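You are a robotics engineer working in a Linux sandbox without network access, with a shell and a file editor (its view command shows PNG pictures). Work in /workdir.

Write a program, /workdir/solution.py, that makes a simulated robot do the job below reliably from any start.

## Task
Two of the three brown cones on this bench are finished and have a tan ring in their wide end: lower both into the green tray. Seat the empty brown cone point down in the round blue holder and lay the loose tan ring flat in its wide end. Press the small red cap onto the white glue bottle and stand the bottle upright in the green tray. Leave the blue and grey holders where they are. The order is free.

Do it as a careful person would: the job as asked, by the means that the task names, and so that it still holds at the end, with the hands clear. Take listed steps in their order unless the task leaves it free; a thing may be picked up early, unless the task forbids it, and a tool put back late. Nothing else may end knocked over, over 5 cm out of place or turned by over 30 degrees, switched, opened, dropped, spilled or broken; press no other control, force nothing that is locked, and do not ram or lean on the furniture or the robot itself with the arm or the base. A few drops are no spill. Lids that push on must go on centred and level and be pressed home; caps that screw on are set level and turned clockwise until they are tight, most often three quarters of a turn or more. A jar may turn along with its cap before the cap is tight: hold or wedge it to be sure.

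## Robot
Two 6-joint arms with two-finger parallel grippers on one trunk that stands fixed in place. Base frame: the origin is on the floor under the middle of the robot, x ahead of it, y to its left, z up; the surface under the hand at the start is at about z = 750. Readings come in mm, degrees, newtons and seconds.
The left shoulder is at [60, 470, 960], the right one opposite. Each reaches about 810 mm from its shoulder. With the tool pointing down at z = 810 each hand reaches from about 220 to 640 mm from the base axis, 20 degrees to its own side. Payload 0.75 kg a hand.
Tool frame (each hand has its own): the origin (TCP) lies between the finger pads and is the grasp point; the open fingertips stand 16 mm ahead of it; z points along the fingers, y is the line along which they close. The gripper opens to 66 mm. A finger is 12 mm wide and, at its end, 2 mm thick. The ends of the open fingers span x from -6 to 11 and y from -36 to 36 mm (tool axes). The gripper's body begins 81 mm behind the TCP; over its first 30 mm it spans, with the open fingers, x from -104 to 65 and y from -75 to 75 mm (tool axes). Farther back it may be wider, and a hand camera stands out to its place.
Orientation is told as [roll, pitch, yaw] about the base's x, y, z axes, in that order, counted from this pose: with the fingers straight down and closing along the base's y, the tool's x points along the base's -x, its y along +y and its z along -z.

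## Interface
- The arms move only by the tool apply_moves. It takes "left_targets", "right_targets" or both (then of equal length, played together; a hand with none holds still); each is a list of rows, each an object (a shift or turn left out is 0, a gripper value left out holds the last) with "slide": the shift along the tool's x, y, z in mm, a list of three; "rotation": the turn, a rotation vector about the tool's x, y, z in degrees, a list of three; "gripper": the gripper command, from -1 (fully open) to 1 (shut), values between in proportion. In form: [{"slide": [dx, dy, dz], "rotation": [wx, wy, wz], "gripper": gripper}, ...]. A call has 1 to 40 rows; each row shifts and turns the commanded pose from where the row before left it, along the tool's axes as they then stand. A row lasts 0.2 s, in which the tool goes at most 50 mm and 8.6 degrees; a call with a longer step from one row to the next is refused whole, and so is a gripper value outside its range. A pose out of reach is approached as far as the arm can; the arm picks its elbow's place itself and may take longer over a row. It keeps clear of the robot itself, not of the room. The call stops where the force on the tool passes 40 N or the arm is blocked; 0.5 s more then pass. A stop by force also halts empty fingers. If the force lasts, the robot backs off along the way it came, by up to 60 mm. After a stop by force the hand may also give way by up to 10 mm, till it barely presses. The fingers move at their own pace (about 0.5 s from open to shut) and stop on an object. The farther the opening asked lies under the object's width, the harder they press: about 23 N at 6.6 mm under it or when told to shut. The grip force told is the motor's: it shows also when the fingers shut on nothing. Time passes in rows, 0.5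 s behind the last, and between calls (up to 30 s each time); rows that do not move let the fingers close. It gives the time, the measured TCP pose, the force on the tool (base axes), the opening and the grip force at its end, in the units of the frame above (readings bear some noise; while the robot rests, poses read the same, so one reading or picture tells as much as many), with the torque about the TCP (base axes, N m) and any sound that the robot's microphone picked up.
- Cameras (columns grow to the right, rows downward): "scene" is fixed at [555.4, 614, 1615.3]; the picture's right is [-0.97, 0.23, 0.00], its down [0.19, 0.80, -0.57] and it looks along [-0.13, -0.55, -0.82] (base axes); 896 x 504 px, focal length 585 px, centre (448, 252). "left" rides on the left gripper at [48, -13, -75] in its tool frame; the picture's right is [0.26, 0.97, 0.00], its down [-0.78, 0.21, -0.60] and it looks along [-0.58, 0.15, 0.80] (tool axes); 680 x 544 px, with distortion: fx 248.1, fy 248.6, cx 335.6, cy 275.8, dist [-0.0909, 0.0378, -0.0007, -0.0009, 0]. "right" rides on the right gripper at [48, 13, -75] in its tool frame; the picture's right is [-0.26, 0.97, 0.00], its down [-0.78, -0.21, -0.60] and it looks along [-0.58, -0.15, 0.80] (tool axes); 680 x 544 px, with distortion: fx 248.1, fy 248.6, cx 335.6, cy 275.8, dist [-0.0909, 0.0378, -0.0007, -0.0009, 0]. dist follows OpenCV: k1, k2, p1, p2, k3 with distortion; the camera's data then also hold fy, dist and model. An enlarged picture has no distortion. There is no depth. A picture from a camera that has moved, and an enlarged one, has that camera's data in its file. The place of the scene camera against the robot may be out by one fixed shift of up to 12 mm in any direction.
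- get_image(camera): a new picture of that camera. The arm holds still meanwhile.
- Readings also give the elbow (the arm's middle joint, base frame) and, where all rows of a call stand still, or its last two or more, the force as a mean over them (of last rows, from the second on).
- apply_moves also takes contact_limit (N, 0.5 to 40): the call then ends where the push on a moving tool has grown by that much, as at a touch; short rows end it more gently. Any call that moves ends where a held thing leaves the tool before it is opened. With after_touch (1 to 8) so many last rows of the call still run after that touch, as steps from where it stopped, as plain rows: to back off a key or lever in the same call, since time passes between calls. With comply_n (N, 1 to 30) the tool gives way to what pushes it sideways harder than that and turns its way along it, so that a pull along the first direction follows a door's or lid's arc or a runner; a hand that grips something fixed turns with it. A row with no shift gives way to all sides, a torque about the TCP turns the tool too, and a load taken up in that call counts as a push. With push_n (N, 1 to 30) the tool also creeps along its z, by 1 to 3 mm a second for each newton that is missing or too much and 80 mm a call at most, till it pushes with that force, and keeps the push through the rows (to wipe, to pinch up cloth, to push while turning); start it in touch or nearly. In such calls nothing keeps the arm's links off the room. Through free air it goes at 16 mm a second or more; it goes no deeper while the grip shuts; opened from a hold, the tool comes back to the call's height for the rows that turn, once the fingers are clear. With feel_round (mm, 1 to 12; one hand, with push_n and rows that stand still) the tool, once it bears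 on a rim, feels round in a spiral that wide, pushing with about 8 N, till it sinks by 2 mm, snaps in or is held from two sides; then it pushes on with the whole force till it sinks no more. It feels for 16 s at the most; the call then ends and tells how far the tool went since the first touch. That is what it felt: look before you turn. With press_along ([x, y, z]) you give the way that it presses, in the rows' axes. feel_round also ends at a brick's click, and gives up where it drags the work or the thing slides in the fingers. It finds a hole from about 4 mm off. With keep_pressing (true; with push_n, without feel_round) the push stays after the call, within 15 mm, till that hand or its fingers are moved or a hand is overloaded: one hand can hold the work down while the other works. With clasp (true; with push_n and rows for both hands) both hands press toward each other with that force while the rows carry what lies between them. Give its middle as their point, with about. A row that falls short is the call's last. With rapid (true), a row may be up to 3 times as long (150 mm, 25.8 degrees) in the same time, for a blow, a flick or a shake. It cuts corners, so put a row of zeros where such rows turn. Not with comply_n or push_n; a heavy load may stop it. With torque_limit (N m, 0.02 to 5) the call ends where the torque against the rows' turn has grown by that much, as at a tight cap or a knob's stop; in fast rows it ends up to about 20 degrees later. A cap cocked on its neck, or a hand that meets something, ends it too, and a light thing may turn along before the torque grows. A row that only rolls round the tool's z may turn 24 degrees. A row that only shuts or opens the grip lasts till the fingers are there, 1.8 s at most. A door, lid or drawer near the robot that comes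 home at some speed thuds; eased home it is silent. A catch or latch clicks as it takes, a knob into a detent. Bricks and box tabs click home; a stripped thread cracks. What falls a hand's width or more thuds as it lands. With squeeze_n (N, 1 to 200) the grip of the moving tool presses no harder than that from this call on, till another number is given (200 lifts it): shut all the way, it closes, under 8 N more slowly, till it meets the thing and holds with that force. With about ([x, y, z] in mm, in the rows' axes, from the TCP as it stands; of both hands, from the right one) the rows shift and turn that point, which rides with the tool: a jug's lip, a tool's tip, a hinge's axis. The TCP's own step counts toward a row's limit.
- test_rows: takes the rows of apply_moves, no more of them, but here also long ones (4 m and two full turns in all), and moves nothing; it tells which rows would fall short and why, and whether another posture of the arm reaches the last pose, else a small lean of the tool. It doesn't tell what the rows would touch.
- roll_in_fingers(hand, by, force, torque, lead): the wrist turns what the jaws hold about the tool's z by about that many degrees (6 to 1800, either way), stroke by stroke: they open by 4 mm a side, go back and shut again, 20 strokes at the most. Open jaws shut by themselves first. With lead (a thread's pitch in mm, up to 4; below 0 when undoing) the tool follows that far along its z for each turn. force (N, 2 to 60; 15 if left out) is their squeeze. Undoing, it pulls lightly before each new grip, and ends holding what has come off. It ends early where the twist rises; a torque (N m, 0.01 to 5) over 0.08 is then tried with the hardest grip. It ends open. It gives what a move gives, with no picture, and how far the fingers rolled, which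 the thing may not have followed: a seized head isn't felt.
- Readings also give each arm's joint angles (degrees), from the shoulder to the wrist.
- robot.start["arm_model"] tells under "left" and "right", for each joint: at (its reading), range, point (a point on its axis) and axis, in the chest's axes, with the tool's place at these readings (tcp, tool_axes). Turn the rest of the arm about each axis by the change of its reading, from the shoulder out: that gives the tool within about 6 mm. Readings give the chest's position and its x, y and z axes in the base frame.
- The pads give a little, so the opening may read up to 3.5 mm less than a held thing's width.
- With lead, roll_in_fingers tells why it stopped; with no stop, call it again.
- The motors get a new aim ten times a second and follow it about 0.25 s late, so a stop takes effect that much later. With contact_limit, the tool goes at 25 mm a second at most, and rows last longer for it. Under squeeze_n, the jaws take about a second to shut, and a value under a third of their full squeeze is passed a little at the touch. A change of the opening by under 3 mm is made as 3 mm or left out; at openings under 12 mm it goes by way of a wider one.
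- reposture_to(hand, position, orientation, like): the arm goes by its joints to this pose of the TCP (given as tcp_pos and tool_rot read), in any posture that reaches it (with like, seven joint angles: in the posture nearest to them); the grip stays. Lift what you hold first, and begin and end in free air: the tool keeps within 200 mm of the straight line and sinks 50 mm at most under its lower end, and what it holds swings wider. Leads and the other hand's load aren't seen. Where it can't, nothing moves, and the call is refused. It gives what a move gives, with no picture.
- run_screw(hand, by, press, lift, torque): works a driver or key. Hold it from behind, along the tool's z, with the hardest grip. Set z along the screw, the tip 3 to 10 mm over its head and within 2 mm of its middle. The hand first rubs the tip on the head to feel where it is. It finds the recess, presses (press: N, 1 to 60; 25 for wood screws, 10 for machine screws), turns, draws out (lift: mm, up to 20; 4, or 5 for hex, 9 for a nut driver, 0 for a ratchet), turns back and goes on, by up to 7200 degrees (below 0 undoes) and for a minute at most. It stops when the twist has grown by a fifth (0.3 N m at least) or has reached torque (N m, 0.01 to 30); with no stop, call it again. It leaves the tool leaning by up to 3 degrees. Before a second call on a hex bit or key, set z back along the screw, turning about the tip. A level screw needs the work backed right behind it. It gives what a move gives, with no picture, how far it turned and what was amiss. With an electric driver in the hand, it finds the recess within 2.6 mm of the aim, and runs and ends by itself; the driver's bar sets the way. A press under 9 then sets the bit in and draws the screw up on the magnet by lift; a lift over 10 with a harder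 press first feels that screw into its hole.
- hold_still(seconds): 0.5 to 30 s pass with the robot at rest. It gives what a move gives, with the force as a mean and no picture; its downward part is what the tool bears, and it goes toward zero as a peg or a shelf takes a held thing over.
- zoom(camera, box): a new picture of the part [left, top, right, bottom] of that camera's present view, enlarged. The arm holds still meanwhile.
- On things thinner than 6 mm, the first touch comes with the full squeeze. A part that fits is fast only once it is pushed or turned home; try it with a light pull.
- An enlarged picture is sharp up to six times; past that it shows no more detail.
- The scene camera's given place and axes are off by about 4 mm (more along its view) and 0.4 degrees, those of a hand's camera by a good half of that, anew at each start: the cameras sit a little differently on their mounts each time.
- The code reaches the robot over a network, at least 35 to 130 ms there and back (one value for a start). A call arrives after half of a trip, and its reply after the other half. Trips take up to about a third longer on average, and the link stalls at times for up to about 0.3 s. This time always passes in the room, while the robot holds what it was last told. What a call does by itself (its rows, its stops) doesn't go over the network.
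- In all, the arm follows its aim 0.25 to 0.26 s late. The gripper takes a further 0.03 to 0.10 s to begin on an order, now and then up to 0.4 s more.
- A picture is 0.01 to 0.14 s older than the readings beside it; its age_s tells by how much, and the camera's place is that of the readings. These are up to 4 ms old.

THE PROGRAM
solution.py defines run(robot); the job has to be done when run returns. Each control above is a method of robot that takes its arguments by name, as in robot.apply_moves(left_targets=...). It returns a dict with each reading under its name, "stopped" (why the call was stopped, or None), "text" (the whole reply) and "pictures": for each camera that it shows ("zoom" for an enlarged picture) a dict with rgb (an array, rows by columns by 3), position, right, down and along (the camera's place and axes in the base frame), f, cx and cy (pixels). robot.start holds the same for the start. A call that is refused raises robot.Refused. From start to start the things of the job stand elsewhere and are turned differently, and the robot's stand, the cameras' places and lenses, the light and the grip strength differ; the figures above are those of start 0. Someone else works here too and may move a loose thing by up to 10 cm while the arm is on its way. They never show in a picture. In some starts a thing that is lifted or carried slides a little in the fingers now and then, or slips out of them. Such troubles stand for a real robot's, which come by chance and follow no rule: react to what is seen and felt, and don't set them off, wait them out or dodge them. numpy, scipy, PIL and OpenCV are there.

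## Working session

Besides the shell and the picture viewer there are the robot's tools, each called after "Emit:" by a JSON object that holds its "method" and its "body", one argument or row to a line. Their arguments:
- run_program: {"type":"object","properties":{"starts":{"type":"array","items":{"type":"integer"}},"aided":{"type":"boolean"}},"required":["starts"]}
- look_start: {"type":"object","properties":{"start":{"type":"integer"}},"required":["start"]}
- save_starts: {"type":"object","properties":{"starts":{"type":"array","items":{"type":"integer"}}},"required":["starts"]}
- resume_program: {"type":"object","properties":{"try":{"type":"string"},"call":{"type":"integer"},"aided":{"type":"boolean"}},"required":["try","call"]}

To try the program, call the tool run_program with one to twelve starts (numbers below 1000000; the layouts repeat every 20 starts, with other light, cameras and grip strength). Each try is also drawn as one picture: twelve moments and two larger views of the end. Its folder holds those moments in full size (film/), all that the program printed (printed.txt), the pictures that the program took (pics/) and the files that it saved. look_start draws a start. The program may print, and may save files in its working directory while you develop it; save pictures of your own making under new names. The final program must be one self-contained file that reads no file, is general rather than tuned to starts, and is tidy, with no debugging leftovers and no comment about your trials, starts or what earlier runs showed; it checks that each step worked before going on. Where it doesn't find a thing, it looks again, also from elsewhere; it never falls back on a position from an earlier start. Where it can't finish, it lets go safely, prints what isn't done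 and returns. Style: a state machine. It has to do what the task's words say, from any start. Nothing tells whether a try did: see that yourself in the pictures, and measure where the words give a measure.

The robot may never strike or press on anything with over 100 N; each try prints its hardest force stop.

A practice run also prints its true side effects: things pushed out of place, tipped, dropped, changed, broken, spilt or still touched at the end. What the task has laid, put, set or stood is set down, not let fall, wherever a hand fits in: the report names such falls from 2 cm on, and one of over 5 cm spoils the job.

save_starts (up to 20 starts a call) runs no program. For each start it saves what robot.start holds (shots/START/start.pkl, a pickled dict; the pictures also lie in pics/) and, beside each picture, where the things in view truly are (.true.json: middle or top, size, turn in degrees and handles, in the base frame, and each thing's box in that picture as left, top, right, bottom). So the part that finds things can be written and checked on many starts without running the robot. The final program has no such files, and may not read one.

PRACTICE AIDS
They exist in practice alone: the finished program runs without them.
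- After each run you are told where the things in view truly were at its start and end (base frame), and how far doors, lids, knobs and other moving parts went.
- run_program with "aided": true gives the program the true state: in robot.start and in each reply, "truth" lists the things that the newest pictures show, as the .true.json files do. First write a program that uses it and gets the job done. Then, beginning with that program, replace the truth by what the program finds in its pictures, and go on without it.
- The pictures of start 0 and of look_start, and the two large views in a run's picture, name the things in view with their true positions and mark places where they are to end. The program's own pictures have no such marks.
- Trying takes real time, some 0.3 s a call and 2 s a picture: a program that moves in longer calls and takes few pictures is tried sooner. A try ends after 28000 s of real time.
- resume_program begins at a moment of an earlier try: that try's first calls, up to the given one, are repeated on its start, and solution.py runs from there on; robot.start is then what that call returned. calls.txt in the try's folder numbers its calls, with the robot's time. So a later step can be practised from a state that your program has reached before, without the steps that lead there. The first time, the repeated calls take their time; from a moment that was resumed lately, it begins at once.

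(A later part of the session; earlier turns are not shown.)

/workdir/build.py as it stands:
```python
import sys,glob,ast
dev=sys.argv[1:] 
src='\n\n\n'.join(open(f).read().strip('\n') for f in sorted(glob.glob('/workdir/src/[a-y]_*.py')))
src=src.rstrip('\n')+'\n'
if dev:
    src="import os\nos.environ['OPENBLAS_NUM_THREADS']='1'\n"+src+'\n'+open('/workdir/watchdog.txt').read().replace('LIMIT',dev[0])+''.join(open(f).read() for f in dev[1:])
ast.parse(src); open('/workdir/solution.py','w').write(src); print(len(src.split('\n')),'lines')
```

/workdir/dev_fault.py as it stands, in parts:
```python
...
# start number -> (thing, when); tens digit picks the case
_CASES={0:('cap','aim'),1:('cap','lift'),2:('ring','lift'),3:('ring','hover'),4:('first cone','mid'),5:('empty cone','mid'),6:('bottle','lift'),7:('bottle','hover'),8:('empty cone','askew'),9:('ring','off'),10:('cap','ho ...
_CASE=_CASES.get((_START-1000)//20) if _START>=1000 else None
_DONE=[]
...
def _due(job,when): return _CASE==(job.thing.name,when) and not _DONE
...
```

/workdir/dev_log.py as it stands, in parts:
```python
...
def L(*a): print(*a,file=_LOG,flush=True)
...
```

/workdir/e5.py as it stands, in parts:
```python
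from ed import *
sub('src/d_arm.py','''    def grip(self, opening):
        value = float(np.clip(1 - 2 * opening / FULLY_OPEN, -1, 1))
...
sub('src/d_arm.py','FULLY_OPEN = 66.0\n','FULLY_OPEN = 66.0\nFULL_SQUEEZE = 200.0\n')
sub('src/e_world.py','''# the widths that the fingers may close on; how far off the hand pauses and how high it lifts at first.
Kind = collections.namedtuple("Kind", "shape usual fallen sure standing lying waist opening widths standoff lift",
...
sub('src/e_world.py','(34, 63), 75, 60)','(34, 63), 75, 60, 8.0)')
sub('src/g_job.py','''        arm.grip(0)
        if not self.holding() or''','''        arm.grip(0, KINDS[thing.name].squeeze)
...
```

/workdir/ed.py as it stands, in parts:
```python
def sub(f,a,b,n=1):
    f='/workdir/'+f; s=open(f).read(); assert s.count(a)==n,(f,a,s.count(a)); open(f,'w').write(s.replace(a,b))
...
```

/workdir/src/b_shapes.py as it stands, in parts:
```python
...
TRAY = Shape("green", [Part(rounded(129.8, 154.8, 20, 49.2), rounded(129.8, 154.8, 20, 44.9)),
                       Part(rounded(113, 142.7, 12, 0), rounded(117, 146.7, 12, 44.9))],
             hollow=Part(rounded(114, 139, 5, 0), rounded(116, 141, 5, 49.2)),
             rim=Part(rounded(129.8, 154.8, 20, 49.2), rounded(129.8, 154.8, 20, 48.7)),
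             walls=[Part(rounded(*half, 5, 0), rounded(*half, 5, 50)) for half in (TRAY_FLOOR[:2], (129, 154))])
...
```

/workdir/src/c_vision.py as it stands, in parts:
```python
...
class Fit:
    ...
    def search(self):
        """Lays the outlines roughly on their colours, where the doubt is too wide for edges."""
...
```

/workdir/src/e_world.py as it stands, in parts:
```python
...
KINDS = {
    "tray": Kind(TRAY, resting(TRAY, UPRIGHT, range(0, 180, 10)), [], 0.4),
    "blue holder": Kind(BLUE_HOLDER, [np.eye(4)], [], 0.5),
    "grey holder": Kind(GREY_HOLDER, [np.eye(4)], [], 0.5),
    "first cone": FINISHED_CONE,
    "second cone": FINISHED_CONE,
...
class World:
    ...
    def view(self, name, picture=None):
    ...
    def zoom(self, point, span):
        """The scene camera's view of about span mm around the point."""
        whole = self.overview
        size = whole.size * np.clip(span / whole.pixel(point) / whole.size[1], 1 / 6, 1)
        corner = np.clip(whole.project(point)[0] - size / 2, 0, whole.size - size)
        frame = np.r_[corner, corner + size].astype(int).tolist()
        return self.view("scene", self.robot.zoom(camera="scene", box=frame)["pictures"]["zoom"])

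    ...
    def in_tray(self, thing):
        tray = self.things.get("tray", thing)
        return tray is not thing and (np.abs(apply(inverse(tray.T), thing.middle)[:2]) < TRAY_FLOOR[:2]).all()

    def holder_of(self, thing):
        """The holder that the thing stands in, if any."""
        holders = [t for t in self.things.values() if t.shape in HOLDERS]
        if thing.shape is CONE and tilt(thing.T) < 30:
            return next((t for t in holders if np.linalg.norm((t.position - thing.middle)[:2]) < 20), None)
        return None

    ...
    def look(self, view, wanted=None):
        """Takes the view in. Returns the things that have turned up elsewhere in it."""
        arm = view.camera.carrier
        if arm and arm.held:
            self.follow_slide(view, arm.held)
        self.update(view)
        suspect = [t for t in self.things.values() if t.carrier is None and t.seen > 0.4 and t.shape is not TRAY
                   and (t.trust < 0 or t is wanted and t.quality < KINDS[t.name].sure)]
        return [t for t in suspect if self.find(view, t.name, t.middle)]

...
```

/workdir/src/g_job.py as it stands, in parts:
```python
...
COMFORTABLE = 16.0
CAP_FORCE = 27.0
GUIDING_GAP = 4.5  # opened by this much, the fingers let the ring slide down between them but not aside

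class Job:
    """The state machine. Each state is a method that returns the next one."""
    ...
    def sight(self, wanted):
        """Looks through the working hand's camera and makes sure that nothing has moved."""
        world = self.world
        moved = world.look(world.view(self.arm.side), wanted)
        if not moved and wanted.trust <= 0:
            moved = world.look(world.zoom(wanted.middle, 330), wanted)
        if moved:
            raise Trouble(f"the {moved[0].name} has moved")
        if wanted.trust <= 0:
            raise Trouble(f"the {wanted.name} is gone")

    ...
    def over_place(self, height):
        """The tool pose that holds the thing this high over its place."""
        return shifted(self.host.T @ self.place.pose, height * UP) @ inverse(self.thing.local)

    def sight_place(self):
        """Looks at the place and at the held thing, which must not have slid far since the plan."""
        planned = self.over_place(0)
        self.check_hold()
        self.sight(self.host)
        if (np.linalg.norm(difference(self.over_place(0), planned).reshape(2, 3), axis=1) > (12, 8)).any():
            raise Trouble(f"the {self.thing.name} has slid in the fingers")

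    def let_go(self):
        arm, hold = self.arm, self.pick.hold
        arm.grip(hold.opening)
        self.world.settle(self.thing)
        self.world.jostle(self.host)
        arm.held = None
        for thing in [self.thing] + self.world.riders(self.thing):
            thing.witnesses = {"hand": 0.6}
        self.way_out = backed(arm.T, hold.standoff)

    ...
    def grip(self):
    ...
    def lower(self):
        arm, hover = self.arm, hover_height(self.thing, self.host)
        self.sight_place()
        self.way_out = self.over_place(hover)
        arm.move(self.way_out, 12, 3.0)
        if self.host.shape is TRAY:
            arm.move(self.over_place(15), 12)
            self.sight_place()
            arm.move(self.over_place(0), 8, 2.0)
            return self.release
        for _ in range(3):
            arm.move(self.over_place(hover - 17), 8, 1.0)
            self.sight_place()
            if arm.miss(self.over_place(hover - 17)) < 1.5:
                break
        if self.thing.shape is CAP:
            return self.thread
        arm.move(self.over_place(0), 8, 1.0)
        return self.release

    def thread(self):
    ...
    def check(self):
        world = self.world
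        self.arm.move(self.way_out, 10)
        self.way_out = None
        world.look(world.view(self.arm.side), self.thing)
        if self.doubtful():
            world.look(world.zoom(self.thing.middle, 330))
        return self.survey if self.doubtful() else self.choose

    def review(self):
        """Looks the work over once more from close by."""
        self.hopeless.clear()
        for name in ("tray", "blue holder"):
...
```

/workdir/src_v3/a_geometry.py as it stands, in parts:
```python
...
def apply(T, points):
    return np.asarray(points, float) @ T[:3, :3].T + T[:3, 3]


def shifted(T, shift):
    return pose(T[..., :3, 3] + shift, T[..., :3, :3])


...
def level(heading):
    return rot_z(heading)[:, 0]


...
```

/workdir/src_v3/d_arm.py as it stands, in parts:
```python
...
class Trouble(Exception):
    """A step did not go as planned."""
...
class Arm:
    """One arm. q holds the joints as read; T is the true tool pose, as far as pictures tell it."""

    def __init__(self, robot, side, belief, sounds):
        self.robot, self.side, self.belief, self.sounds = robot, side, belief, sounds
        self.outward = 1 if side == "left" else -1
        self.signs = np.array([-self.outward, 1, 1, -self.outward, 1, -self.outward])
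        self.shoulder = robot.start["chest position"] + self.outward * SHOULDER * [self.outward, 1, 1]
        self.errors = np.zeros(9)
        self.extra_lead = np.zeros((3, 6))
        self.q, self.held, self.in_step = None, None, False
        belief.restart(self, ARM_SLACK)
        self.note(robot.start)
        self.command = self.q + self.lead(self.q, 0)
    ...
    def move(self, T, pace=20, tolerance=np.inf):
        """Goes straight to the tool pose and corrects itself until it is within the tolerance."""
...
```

```bash
cd /workdir; cat am.py; python am.py 040 115 3 0.62 9 10 12 16 17 18; cat src/c_vision.py
```

```text
import sys,glob
from mont import mont
d=glob.glob(f'/workdir/runs/{int(sys.argv[1]):03d}_start{sys.argv[2]}')[0]; ks=[int(k) for k in sys.argv[5:]]
fs=[f'{d}/a{k:03d}.jpg' for k in ks] or sorted(glob.glob(d+'/a*.jpg'))
from PIL import Image, ImageDraw
ims=[Image.open(f) for f in fs]; cols=int(sys.argv[3]); sc=float(sys.argv[4]); w,h=int(680*sc),int(430*sc)
W=Image.new('RGB',(w*cols,h*((len(ims)+cols-1)//cols)))
for k,(f,i) in enumerate(zip(fs,ims)):
    i=i.crop((0,0,680,430)) if i.width==680 else i.crop((50,0,847,504))
    i=i.resize((w,h),Image.LANCZOS); ImageDraw.Draw(i).text((3,3),f[-7:-4],fill=(255,255,0)); W.paste(i,((k%cols)*w,(k//cols)*h))
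W.save('/workdir/pics/m.png')
# ---------------------------------------------------------------- vision

# For log(red / green), log(blue / green) and log brightness, all against the bench top: the range
# of each colour, and how far outside it the likeness has fallen to a half.
COLOURS = {
    "brown": ((0.16, 0.45, 0.10), (-0.30, 0.08, 0.15), (-3.2, -0.9, 0.35)),
    "tan": ((0.10, 0.30, 0.06), (-0.45, -0.14, 0.06), (-1.9, -0.1, 0.3)),
    "blue": ((-0.60, -0.17, 0.10), (0.24, 0.70, 0.10), (-2.2, -0.2, 0.4)),
    "green": ((-0.90, -0.30, 0.14), (-0.42, -0.08, 0.10), (-0.45, 0.1, 0.5)),
    "red": ((0.75, 2.00, 0.25), (-0.45, 0.15, 0.20), (-3.4, -0.6, 0.4)),
    "grey": ((-0.17, 0.00, 0.08), (-0.04, 0.12, 0.06), (-1.6, -0.25, 0.3)),
    "white": ((-0.20, 0.05, 0.15), (-0.10, 0.12, 0.10), (-1.1, 0.3, 0.3)),
    "bench": ((-0.12, 0.17, 0.03), (-0.17, 0.12, 0.03), (-1.1, 0.8, 0.12)),
    "black": ((-0.30, 0.12, 0.06), (-0.25, 0.45, 0.06), (-5.0, -1.1, 0.2)),
}
PALE = {"white": 0.08, "grey": 0.12}
GRAZING = 0.22


def sample(image, uv):
    uv = np.asarray(uv, np.float32)
    flat = uv.reshape(len(uv), -1, 2)
    values = cv2.remap(image, flat, None, cv2.INTER_LINEAR, borderMode=cv2.BORDER_REPLICATE)
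    return values.reshape(uv.shape[:-1] + image.shape[2:])


def bench_colour(rgb):
    """The colour of the pale bench top, which fills much of any overview."""
    pixels = cv2.blur(rgb, (5, 5))[::3, ::3].reshape(-1, 3).astype(float) + 1
    tint = np.log(pixels / pixels[:, 1:2])
    pale = ((np.abs(tint[:, 0]) < 0.2) & (np.abs(tint[:, 2] + 0.08) < 0.25)
            & (pixels[:, 1] > 90) & (pixels.max(1) < 235))
    if pale.sum() < 200:
        return np.array([160.0, 165.0, 150.0])
    return np.exp(np.median(tint[pale], axis=0)) * np.percentile(pixels[pale, 1], 60)


def camera_pose(picture):
    axes = np.c_[picture["right"], picture["down"], picture["along"]]
    return pose(picture["position"], Rotation.from_matrix(axes).as_matrix())


class View:
    """A picture and the camera that took it. Blinds are things that only hide others."""

    def __init__(self, picture, camera, white, blinds, viewpoint):
        self.camera, self.blinds, self.viewpoint = camera, blinds, viewpoint
        self.f = np.array([picture["f"], picture.get("fy", picture["f"])])
        self.c = np.array([picture["cx"], picture["cy"]])
        self.dist = np.array(picture.get("dist", np.zeros(5)), float)
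        self.rgb = picture["rgb"]
        self.size = np.array(self.rgb.shape[1::-1])
        balanced = (cv2.GaussianBlur(self.rgb.astype(np.float32), (0, 0), 0.7) + 1.5) / white.astype(np.float32)
        self.tone = np.sqrt(balanced)
        logs = np.log(balanced)
        self.features = (logs[..., 0] - logs[..., 1], logs[..., 2] - logs[..., 1], logs[..., 1])
        self.maps = {}

    def likeness(self, colour, blur=0):
        """For each pixel, from 0 to 1, how well it fits the colour."""
        if (colour, blur) not in self.maps:
            if blur:
                result = cv2.GaussianBlur(self.likeness(colour), (0, 0), blur)
            else:
                result = 1 / (1 + sum(((value - np.clip(value, low, high)) / soft) ** 2
                                      for value, (low, high, soft) in zip(self.features, COLOURS[colour])))
                if colour in PALE:
                    red, blue = self.tints
                    stark = blue - 0.5 * red
                    if colour == "white":
                        stark = np.maximum(stark, np.abs(1.6 * red + 1.2 * blue) - 0.01)
                    result *= np.clip(0.15 + stark / PALE[colour], 0, 1)
            self.maps[colour, blur] = result
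        return self.maps[colour, blur]

    def tints(self):
        """How much redder and bluer each pixel is than the bench around it, which sets pale things off."""
        def around(image):
            return cv2.blur(cv2.blur(image, (121, 121)), (121, 121)) + 0.2 * image.sum() / (pale.sum() + 1)

        pale = self.likeness("bench")
        return [cv2.GaussianBlur(tint, (0, 0), 0.8) - around(tint * pale) / (around(pale) + 1e-3)
                for tint in self.features[:2]]

    def project(self, points):
        """Pixels of the points, and which of them lie in the picture."""
        q = apply(inverse(self.camera.T), points)
        x, y = (q[..., k] / np.maximum(q[..., 2], 1.0) for k in (0, 1))
        r2 = x * x + y * y
        k1, k2, p1, p2 = self.dist[:4]
        near = np.minimum(r2, 3.0)
        radial = 1 + k1 * near + k2 * near ** 2
        u = (x * radial + 2 * p1 * x * y + p2 * (r2 + 2 * x * x)) * self.f[0] + self.c[0]
        v = (y * radial + 2 * p2 * x * y + p1 * (r2 + 2 * y * y)) * self.f[1] + self.c[1]
        inside = (q[..., 2] > 10) & (r2 < 3.0) & (u > 3) & (v > 3) & (u < self.size[0] - 4) & (v < self.size[1] - 4)
        return np.stack([u, v], -1), inside

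    def pixel(self, point):
        """The size of a pixel at the point, in mm."""
        return np.linalg.norm(point - self.camera.position, axis=-1) / self.f[0]

    def hidden(self, points, things, colour=None):
        """Which points lie behind one of the things, or in front of one of this colour."""
        eye, hidden = self.camera.position, np.zeros(len(points), bool)
        rays = unit(points - eye)
        for thing in things:
            way = thing.middle - eye
            if (way @ way - np.maximum(rays @ way, 0) ** 2 < thing.shape.radius ** 2).any():
                back = inverse(thing.T)
                limit = np.inf if thing.shape.colour == colour else 1.0
                hidden |= thing.shape.hides(apply(back, eye), apply(back, points), limit)
        return hidden

    def covers(self, thing):
        way = apply(inverse(self.camera.T), thing.middle)
        return (np.abs(way[:2]) - 1.6 * thing.shape.radius < 0.6 * self.size / self.f * way[2]).all()


def spread(ends, out, spacing):
    """Evenly spaced points on the edges, each with its edge's outward direction."""
    reach = np.r_[0, np.cumsum(np.linalg.norm(ends[:, 1] - ends[:, 0], axis=1))]
    n = int(np.clip(reach[-1] / spacing, 8, 160))
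    at = (np.arange(n) + 0.5) * reach[-1] / n
    k = np.searchsorted(reach, at) - 1
    t = ((at - reach[k]) / (reach[k + 1] - reach[k]))[:, None]
    return ends[k, 0] * (1 - t) + ends[k, 1] * t, out[k]


def silhouette(shape, eye, spacing):
    """Points on the edges that bound the shape and its hole, with directions off the shape."""
    points, outs = [np.zeros((0, 3))], [np.zeros((0, 3))]
    for part in shape.outlined:
        ends, out = part.outline(eye)
        if len(ends):
            p, out = spread(ends, out, spacing)
            free = np.ones(len(p), bool)
            for other in shape.outlined:
                if other is not part:
                    free &= np.isinf(other.entry(eye, p + 0.3 * out - eye))
            points.append(p[free])
            outs.append(out[free])
    for rim, other in zip(shape.hole, shape.hole[::-1]):
        ends = np.stack([rim, np.roll(rim, -1, axis=0)], axis=1)
        out = unit(np.cross(ends[:, 0] - eye, ends[:, 1] - eye))
        out *= np.sign(((rim.mean(0) - rim) * out).sum(1))[:, None]
        p, out = spread(ends, out, spacing / 2)
        across = eye + (p - eye) * (other[0, 2] - eye[2]) / (rim[0, 2] - eye[2] + 1e-9)
        free = np.linalg.norm(across[:, :2], axis=1) < np.linalg.norm(other[0, :2])
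        points.append(p[free])
        outs.append(out[free])
    return np.vstack(points), np.vstack(outs)


class Outline:
    """Points on a thing's outline that the view should show, given what else is there."""

    def __init__(self, view, thing, others=()):
        self.view, self.colour = view, thing.shape.colour
        self.eye, T = view.camera.position, thing.T
        points, outs = silhouette(thing.shape, apply(inverse(T), self.eye), max(2.5 * view.pixel(thing.middle), 1.0))
        self.total = max(len(points), 1)
        points, outs = apply(T, points), outs @ T[:3, :3].T
        keep = view.project(points)[1]
        if thing.shape is TRAY:
            keep &= unit(self.eye - points)[:, 2] > GRAZING
        margin = 2.0 * view.pixel(points[keep])[:, None] * outs[keep]
        probes = np.vstack([points[keep] + margin, points[keep] - margin])
        keep[keep] = ~view.hidden(probes, [o for o in others if o is not thing], self.colour).reshape(2, -1).any(0)
        self.points, outs = points[keep], outs[keep]
        self.count = len(self.points)
        uv = view.project(self.points + 0.1 * np.eye(4, 3)[:, None])[0]
        self.uv, self.slope = uv[3], np.moveaxis(uv[:3] - uv[3], 0, -1) / 0.1
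        along = np.einsum("nij,nj->ni", self.slope, np.cross(outs, self.points - self.eye))
        normal = unit(along[:, ::-1] * [1, -1])
        self.normal = normal * np.sign(np.einsum("ni,nij,nj->n", normal, self.slope, outs))[:, None]
        self.pixels_per_mm = np.linalg.norm(np.einsum("ni,nij->nj", self.normal, self.slope), axis=1)

    def flow(self):
        """How each point moves in the picture with a small nudge about the base's origin."""
        return np.concatenate([self.slope, np.radians(np.cross(self.points[:, None], self.slope))], axis=2)

    def measure(self, reach):
        """How far outward the true edge lies at each point, and how sure that is."""
        offsets = np.arange(-reach - 3, reach + 3.1, 0.5)
        uv = self.uv[:, None] + offsets[:, None] * self.normal[:, None]
        sideways = self.normal[:, None, ::-1] * [1, -1]
        tone = sum(sample(self.view.tone, uv + k * sideways) for k in (-1, 0, 1)) / 3
        like = sum(sample(self.view.likeness(self.colour), uv + k * sideways) for k in (-1, 0, 1)) / 3
        step = np.linalg.norm(tone[:, 7:-5] - tone[:, 5:-7], axis=-1)
        inner = np.maximum(like[:, 3:-11], like[:, 1:-13])
        outer = np.minimum(like[:, 11:-3], like[:, 13:-1])
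        if self.colour in PALE:
            step = np.hypot(step, 0.05 * np.maximum(like[:, 5:-7] - like[:, 7:-5], 0))
            fitting, faint = (0.2 + 0.8 * inner) * (1 - 0.5 * outer), 0.015
        else:
            fitting, faint = np.minimum(2 * inner, 1) * np.clip(1.85 - 1.7 * outer / inner, 0.1, 1), 0.04
        offsets, before, at, after = offsets[7:-7], step[:, :-2], step[:, 1:-1], step[:, 2:]
        worth = fitting * at ** 2 / (at ** 2 + faint ** 2) * (at >= before) * (at > after)
        liking = worth * (at + 0.02) ** 0.3 * np.exp(-0.5 * (offsets / reach) ** 2)
        peaks = offsets + 0.5 * np.clip(0.5 * (after - before) / np.maximum(2 * at - before - after, 1e-6), -0.5, 0.5)
        best = np.arange(self.count), liking.argmax(1)
        return peaks[best], worth[best]

    def agreement(self):
        """From 0 to 1, how well the picture bears the outline out."""
        if self.count < 8:
            return 0.0
        offset, worth = self.measure(4)
        return float(np.mean(np.minimum(1.5 * worth, 1) * np.exp(-(offset / (1 + 0.5 * self.pixels_per_mm)) ** 4)))


class Fit:
    """Corrects a belief so that the outlines of some things meet the edges in one view."""

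    def __init__(self, belief, view, things, others):
        self.belief, self.view, self.things = belief, view, list(things)
        self.others = self.things + [o for o in others if o not in self.things] + view.blinds
        self.before = [(owner, dict(vars(owner))) for owner in belief.spans]
        self.root = np.linalg.cholesky(belief.covariance)
        self.moved = np.zeros(len(self.root))
        self.remaining = np.eye(len(self.root))

    def outlines(self):
        """Each outline in sight, with how its points move for each unit of the belief's doubt."""
        camera = self.belief.levers(self.view.camera)
        for thing in self.things:
            outline = Outline(self.view, thing, self.others)
            if outline.count >= 8:
                yield outline, outline.flow() @ ((self.belief.levers(thing) - camera) @ self.root)

    def step(self, step):
        self.moved += step
        self.belief.correct(self.root @ step)

    def search(self):
        """Lays the outlines roughly on their colours, where the doubt is too wide for edges."""
        found = [(o, flow, slice(None, None, max(1, o.count // 36))) for o, flow in self.outlines()
                 if o.colour != "black"]
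        if not found:
            return
        flows = np.vstack([np.vstack(flow[some]) for _, flow, some in found])
        sizes, ways = np.linalg.svd(flows / np.sqrt(len(flows) / 2), full_matrices=False)[1:]
        ways, random = ways[:6], np.random.default_rng(0)
        mean, scatter = np.zeros(6), 1.2 * np.eye(6)
        for blur in (8, 5, 3, 2, 2):
            if sizes[0] < max(blur, 3):
                continue
            tries = mean + random.standard_normal((800, 6)) @ scatter.T
            tries[0] = mean
            score = -0.01 * ((tries + ways @ self.moved) ** 2).sum(1)
            for outline, flow, some in found:
                uv = outline.uv[some] + np.moveaxis(flow[some] @ ways.T @ tries.T, -1, 0)
                like, depth = self.view.likeness(outline.colour, blur), 0.8 * blur * outline.normal[some]
                contrast = sample(like, uv - depth) - sample(like, uv + depth)
                score += contrast.mean(1) * min(1.0, outline.count / 40)
            best = tries[np.argsort(-score)[:32]]
            mean = best[:8].mean(0)
            scatter = 1.2 * np.linalg.cholesky(np.cov(best.T) + 1e-4 * np.eye(6))
        self.step(mean @ ways)

    def refine(self, reaches=(10, 6, 4, 3)):
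        """Robust least squares. Each outline may also swell and shift a little, as no model is exact."""
        n = len(self.moved)
        for reach in reaches:
            found = list(self.outlines())
            if not found:
                break
            rows, offsets, worths, noises = [], [], [], []
            for k, (outline, flow) in enumerate(found):
                noise = 0.4 + 0.2 * outline.pixels_per_mm
                own = np.zeros((outline.count, len(found), 3))
                own[:, k] = noise[:, None] * np.c_[np.ones(outline.count), 0.5 * outline.normal]
                rows.append(np.c_[np.einsum("ni,nij->nj", outline.normal, flow), own.reshape(outline.count, -1)])
                offset, worth = outline.measure(reach)
                offsets.append(offset)
                worths.append(worth * min(1.0, 20.0 / outline.count))
                noises.append(noise)
            J, offset, worth, noise = (np.concatenate(x) for x in (rows, offsets, worths, noises))
            step, moved = np.zeros(J.shape[1]), np.r_[self.moved, np.zeros(3 * len(found))]
            for width in (reach, reach / 2, reach / 3, reach / 4):
                weight = worth / noise ** 2 / (1 + ((offset - J @ step) / np.maximum(width, noise)) ** 2) ** 2
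                information = J.T @ (J * weight[:, None]) + np.eye(len(step))
                step = np.linalg.solve(information, J.T @ (weight * offset) - moved)
            self.remaining = np.linalg.inv(information)[:n, :n]
            self.step(step[:n])
        for thing in self.things:
            outline = Outline(self.view, thing, self.others)
            thing.seen, thing.quality = outline.count / outline.total, outline.agreement()
        for rider in self.things:
            if rider.carrier in self.things and rider.seen > 0.3:
                rider.carrier.quality += max(rider.quality - rider.carrier.quality, 0) / 2

    def keep(self):
        covariance = self.root @ self.remaining @ self.root.T
        self.belief.covariance = (covariance + covariance.T) / 2 + 1e-9 * np.eye(len(covariance))

    def undo(self):
        for owner, state in self.before:
            vars(owner).update(state, **{key: vars(owner)[key] for key in ("seen", "quality") if key in state})


def unexplained(view, colour, others):
    """The colour's likeness, without what known things account for."""
    like = view.likeness(colour) ** (1 if colour in PALE else 2)
    for other in others:
        if other.shape is not TRAY and (other.shape.colour == colour or colour in ("tan", "white")):
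            for part in other.shape.parts:
                uv, inside = view.project(apply(other.T, part.points))
                if inside.any():
                    corners = np.clip(uv, -5000, 5000).round().astype(np.int32)
                    cv2.fillConvexPoly(like, cv2.convexHull(corners), 0.0)
    return like


def hunches(view, thing, others, rests, low, high):
    """Poses, best first, at which the thing's outline would fall on edges of its colour."""
    shape = thing.shape
    step = max(2.5, shape.radius / 15)
    grid = step * (box(range(20), range(20), (9.5,)) - 9.5)
    half, top = 10 * step + shape.radius / 2, max(apply(rest, shape.points)[:, 2].max() for rest in rests)
    corners = box((-half, half), (-half, half), (0, top))
    like = unexplained(view, shape.colour, others)
    found, blurred = [], {}
    for x, y in itertools.product(*(np.arange(a + 10 * step, b + 10 * step, 20 * step) for a, b in zip(low, high))):
        anchor = np.array([x, y, BENCH_Z])
        uv, inside = view.project(anchor + np.r_[corners, grid[::21]])
        if not inside.any():
            continue
        (left, top), (right, bottom) = np.clip([uv.min(0), uv.max(0)], 0, view.size).astype(int)
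        if like[top:bottom, left:right].sum() * view.pixel(anchor) ** 2 < 0.1 * shape.radius ** 2:
            continue
        blur = int(np.clip(round(0.5 * step / view.pixel(anchor)), 1, 8))
        if blur not in blurred:
            blurred[blur] = cv2.GaussianBlur(like, (0, 0), 0.8 * blur)
        for rest in rests:
            outline = Outline(view, thing.at(shifted(rest, anchor)))
            if outline.count < 8:
                continue
            some = slice(None, None, max(1, outline.count // 28))
            uv, inside = view.project(outline.points[some] + grid[:, None])
            inner, outer = (sample(blurred[blur], uv + side * blur * outline.normal[some]) for side in (-1.3, 1.3))
            score = ((inner - outer) * inside).mean(1) * np.sqrt(outline.count / outline.total)
            found.append((score.max(), shifted(rest, anchor + grid[score.argmax()])))
    best = []
    for score, T in sorted(found, key=lambda item: -item[0]):
        alike = sum(np.linalg.norm(apply(T, shape.centre) - apply(B, shape.centre)) < shape.radius / 2 for B in best)
        if score > 0.08 and alike < 4 and len(best) < 12:
            best.append(T)
    return best


def merit(thing):
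    return thing.quality * min(1.0, 0.4 + thing.seen) * (thing.seen > 0.2)


def astray(thing):
    return thing.seen > 0.15 and thing.quality < 0.28


def try_out(view, trial, slack, others, riders=(), search=False):
    """Fits a trial pose, along with what rides on the thing, without changing what is believed."""
    belief = Belief()
    belief.restart(trial, slack)
    copies = [Thing(rider.name, rider.shape, rider.local, trial) for rider in riders]
    fit = Fit(belief, view, [trial] + copies, others)
    if search:
        fit.search()
    fit.refine((6, 4, 3))
    return trial


def grounded(view, thing, others):
    """Whether the view shows bench or tray around the thing, as opposed to the room beyond."""
    points = loop(thing.shape.radius + 12, BENCH_Z) + thing.middle * [1, 1, 0]
    uv, inside = view.project(points)
    inside &= ~view.hidden(points, others + view.blinds + [thing])
    ground = np.maximum(*(sample(view.likeness(colour), uv) for colour in ("bench", "green")))
    return inside.sum() < 6 or ground[inside].mean() > 0.45


def detect(view, thing, riders, others, rests, low, high):
    """The thing at poses that fit the view, between two corners of the bench.

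    If something rides on it, that is looked for instead, as it stands out better.
    """
    mark, offset = (riders[0], riders[0].local) if riders else (thing, np.eye(4))
    rests = [shifted(rest @ offset, -apply(rest @ offset, mark.centre) * [1, 1, 0]) for rest in rests]
    aside, up = 0.15 * thing.shape.radius + 3, max(2, thing.shape.radius / 25)
    for T in hunches(view, mark, others, rests, low, high):
        trial = thing.at(T @ inverse(offset))
        lean = 10 if trial.may_lean else 0.5
        try_out(view, trial, [aside, aside, up, lean, lean, 12], others, riders)
        if (low < trial.middle[:2]).all() and (trial.middle[:2] < high).all() and grounded(view, trial, others):
            yield trial
```

View /workdir/pics/m.png

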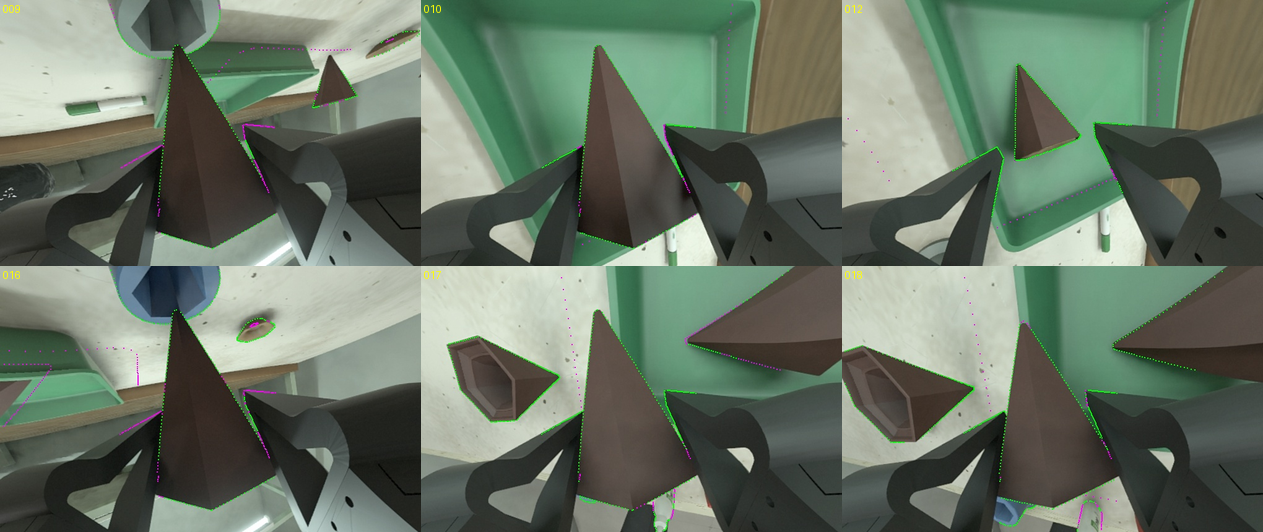

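```bash
cd /workdir; grep -h -o 'tray [0-9.]* [0-9.]*' runs/040_start10[4-9]/log.txt runs/040_start11[0-4]/log.txt | awk '{s=$2;q=$3; k=(s<0.05?"0":s<0.15?"0.1":s<0.25?"0.2":s<0.45?"0.3-.4":"0.5+"); n[k]++; if(q<0.28) b[k]++} END{for(k in n) print k,n[k],b[k]}'; for s in 104 105 106 107 108 110 111 112 114; do echo start $s; grep -E '^== (carry|lower|release)|look' runs/040_start$s/log.txt | awk '/^==/{st=$2" "$3" "$4; next} (st ~ /(carry|lower) (first|second|bottle)/){match($0,/tray [0-9.]+ [0-9.]+/); printf "%s:%s | ", substr(st,1,9), substr($0,RSTART+5,RLENGTH-5)} END{print ""}' ; done
```

```text
0.3-.4 89 
0 68 68
0.1 63 1
0.2 93 
0.5+ 112 
start 104
carry fir:0.1 1.00 | lower fir:0.2 0.95 | lower fir:0.1 1.00 | carry sec:0.2 0.36 | lower sec:0.3 0.99 | lower sec:0.2 1.00 | carry bot:0.0 0.00 | lower bot:0.2 0.97 | lower bot:0.1 0.86 | 
start 105
carry fir:0.2 1.00 | lower fir:0.1 1.00 | lower fir:0.2 0.95 | carry sec:0.2 0.68 | lower sec:0.1 0.99 | lower sec:0.1 0.91 | carry bot:0.3 0.99 | lower bot:0.4 0.92 | lower bot:0.3 0.97 | 
start 106
carry fir:0.2 1.00 | lower fir:0.1 1.00 | lower fir:0.2 1.00 | carry sec:0.2 0.95 | lower sec:0.1 0.69 | lower sec:0.1 1.00 | carry bot:0.1 1.00 | lower bot:0.4 0.96 | lower bot:0.3 0.95 | 
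start 107
carry fir:0.2 1.00 | lower fir:0.2 0.96 | lower fir:0.2 1.00 | carry sec:0.2 0.99 | lower sec:0.1 1.00 | lower sec:0.1 0.97 | carry bot:0.2 0.97 | lower bot:0.4 0.88 | lower bot:0.3 0.93 | 
start 108
carry fir:0.2 0.99 | lower fir:0.1 1.00 | lower fir:0.2 0.94 | carry sec:0.2 0.97 | lower sec:0.1 0.89 | lower sec:0.1 0.99 | carry bot:0.2 0.98 | lower bot:0.4 0.92 | lower bot:0.2 0.89 | 
start 110
carry fir:0.2 1.00 | lower fir:0.1 0.86 | lower fir:0.2 0.99 | carry sec:0.2 0.98 | lower sec:0.2 0.98 | lower sec:0.1 1.00 | carry bot:0.1 1.00 | lower bot:0.5 0.97 | lower bot:0.3 0.93 | 
start 111
carry fir:0.2 0.96 | lower fir:0.1 0.95 | lower fir:0.2 1.00 | carry sec:0.2 0.43 | lower sec:0.2 1.00 | lower sec:0.1 0.99 | carry bot:0.3 0.87 | lower bot:0.4 0.95 | lower bot:0.3 0.87 | 
start 112
carry fir:0.2 0.86 | lower fir:0.1 0.85 | lower fir:0.2 1.00 | carry sec:0.2 0.73 | lower sec:0.2 0.99 | lower sec:0.1 0.85 | carry bot:0.2 1.00 | lower bot:0.1 0.95 | lower bot:0.1 0.85 | 
start 114
carry fir:0.2 0.92 | lower fir:0.1 0.93 | lower fir:0.2 1.00 | carry sec:0.2 1.00 | lower sec:0.2 1.00 | lower sec:0.1 0.95 | carry bot:0.1 1.00 | lower bot:0.5 0.86 | lower bot:0.4 0.88 | 
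```

```bash
cd /workdir; cp -r src src_v4; cat ed.py; grep -h 'refused' runs/0[1-4]*/log.txt | cut -c1-200 | sort | uniq -c | head; 
python - <<'E'
from ed import *
sub('src/e_world.py','''        suspect = [t for t in self.things.values() if t.carrier is None and t.seen > 0.4 and t.shape is not TRAY
                   and (t.trust < 0 or t is wanted and t.quality < KINDS[t.name].sure)]
''','''        loose = [t for t in self.things.values() if t.carrier is None and not (arm and t.shape is TRAY)]
        suspect = [t for t in loose if t.seen > 0.4 and (t.trust < 0 or t is wanted and t.quality < KINDS[t.name].sure)]
''')
sub('src/g_job.py','''        """Looks through the working hand's camera and makes sure that nothing has moved."""
        world = self.world
        moved = world.look(world.view(self.arm.side), wanted)
        if not moved and wanted.trust <= 0:
            moved = world.look(world.zoom(wanted.middle, 330), wanted)
''','''        """Makes sure that nothing has moved: by the working hand's camera and, if it shows too little, from above."""
        world = self.world
        moved = world.look(world.view(self.arm.side), wanted)
        if not moved and (wanted.trust <= 0 or wanted.quality < POOR_FIT or wanted.shape is TRAY):
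            moved = world.look(world.zoom(wanted.middle, max(330, 3 * wanted.shape.radius)), wanted)
''')
sub('src/c_vision.py','thing.quality < 0.28','thing.quality < POOR_FIT')
sub('src/c_vision.py','GRAZING = 0.22\n','GRAZING = 0.22\nPOOR_FIT = 0.28\n')
sub('src/g_job.py','''    def let_go(self):
''','''    def descend(self, height, pace, tolerance=np.inf):
        """Brings the held thing to this height over its place."""
        if self.arm.move(self.over_place(height), pace, tolerance) > BLOCKED:
            raise Trouble(f"something is in the way of the {self.thing.name}")

    def let_go(self):
''')
sub('src/g_job.py','''        arm.move(self.way_out, 12, 3.0)
        if self.host.shape is TRAY:
            arm.move(self.over_place(15), 12)
            self.sight_place()
            arm.move(self.over_place(0), 8, 2.0)
            return self.release
        for _ in range(3):
            arm.move(self.over_place(hover - 17), 8, 1.0)
''','''        self.descend(hover, 12, 3.0)
        if self.host.shape is TRAY:
            self.descend(15, 12)
            self.sight_place()
            self.descend(0, 8, 2.0)
            return self.release
        for _ in range(3):
            self.descend(hover - 17, 8, 1.0)
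''')
sub('src/g_job.py','''        arm.move(self.over_place(0), 8, 1.0)
        return self.release
''','''        self.descend(0, 8, 1.0)
        return self.release
''')
sub('src/g_job.py','CAP_FORCE = 27.0\n','BLOCKED = 12.0\nCAP_FORCE = 27.0\n')
sub('src/g_job.py','''            return self.survey
        if arm.held:
            arm.grip(0)
''','''            return self.survey
        arm.in_step = False
        if arm.held:
            arm.grip(0)
''')
sub('src/d_arm.py','''        self.sounds += re.findall(r"\\b(snap|pop)\\b", reply["text"])
''','''        self.sounds += re.findall(r"\\b(snap|pop)\\b", reply["text"])
        self.in_step &= "hand out of reach" not in reply["text"]
''')
sub('src/d_arm.py','''    """One arm. q holds the joints as read; T is the true tool pose, as far as pictures tell it."""
''','''    """One arm. q holds the joints as read; T is the true tool pose, as far as pictures tell it.

    Rows are relative, so command keeps track of the robot's aim; in_step tells whether it surely does.
    """
''')
E
awk 'length>120' src/*.py; grep -h -E -B3 'miss (1[0-9]|[2-9][0-9])\.' runs/02[1-9]*/log.txt runs/03*/log.txt | grep -E 'miss (1[0-9]|[2-9][0-9])\.' | wc -l
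python - <<'E'
import glob,re,collections
c=collections.defaultdict(list)
for f in glob.glob('/workdir/runs/0[234]*/log.txt'):
    st=''
    for l in open(f):
        if l.startswith('=='): st=' '.join(l.split(' call')[0].split()[1:])
        elif ' move ' in l and st.startswith('lower'):
            c[st].append((float(re.search(r'miss (\S+)',l)[1]),f.split('/')[3]))
for k,v in c.items(): print(k,len(v),sorted(v)[-6:])
E
```

```text
def sub(f,a,b,n=1):
    f='/workdir/'+f; s=open(f).read(); assert s.count(a)==n,(f,a,s.count(a)); open(f,'w').write(s.replace(a,b))
def cut(f,a,b,new):
    f='/workdir/'+f; s=open(f).read(); i=s.index(a); j=s.index(b,i) if b else len(s); open(f,'w').write(s[:i]+new+s[j:])
1
lower second cone 296 [(4.0, '029_start102'), (4.1, '030_start94'), (4.2, '023_start1347'), (4.9, '029_start98'), (5.4, '031_start100'), (5.5, '040_start106')]
lower first cone 477 [(6.0, '039_start17'), (6.5, '023_start1321'), (8.2, '028_start81'), (9.4, '034_start1'), (24.4, '040_start115'), (34.2, '040_start115')]
lower cap 197 [(2.5, '025_start72'), (2.5, '028_start80'), (2.6, '031_start12'), (2.7, '020_start40'), (2.7, '022_start33'), (2.8, '028_start81')]
lower bottle 282 [(4.8, '022_start19'), (4.8, '031_start33'), (5.3, '024_start57'), (5.4, '031_start100'), (6.5, '029_start100'), (6.6, '030_start72')]
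lower empty cone 321 [(2.8, '025_start78'), (2.8, '026_start1180'), (2.9, '040_start108'), (3.0, '040_start109'), (3.1, '024_start67'), (4.0, '020_start43')]
lower ring 318 [(2.8, '040_start105'), (2.9, '020_start31'), (2.9, '020_start43'), (2.9, '029_start94'), (3.1, '029_start103'), (3.1, '029_start94')]
```

```bash
cd /workdir; python - <<'E'
from ed import *
sub('dev_fault.py',"21:('second cone','far')}","21:('second cone','far'),22:('first cone','host'),23:('second cone','host'),24:('cap','host'),25:('empty cone','host'),26:('ring','host'),27:('bottle','host')}")
open('dev_fault.py','a').write('''
if _CASE and _CASE[1]=='host':
    _sight0=Job.sight
    def _sight1(job,wanted):
        _sight0(job,wanted)
        if job.arm.held and wanted is job.host and _due(job,'host'):
            _DONE.append(1); rng=np.random.default_rng(_START)
            group=[t for t in (job.host,job.world.holder_of(job.host)) if t]
            cloud=np.vstack([apply(t.T,t.shape.cloud) for t in job.things.values() if t not in group and t.carrier is None and not (job.host.shape is TRAY and job.world.in_tray(t))])
            for k in range(500):
                d=rng.uniform(35,100)*level(rng.uniform(0,360)); c=np.vstack([apply(t.T,t.shape.cloud) for t in group])+d
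                if cKDTree(cloud[:,:2]).query(c[:,:2])[0].min()>max(35-k/10,2) and (job.host.position+d)[0]>330: break
            L('FAULT host shifted',d)
            for t in group: t.local=shifted(t.local,d)
    Job.sight=_sight1
''')
E
python build.py 1500 dev_log.py dev_fault.py
```

```text
2245 lines
```

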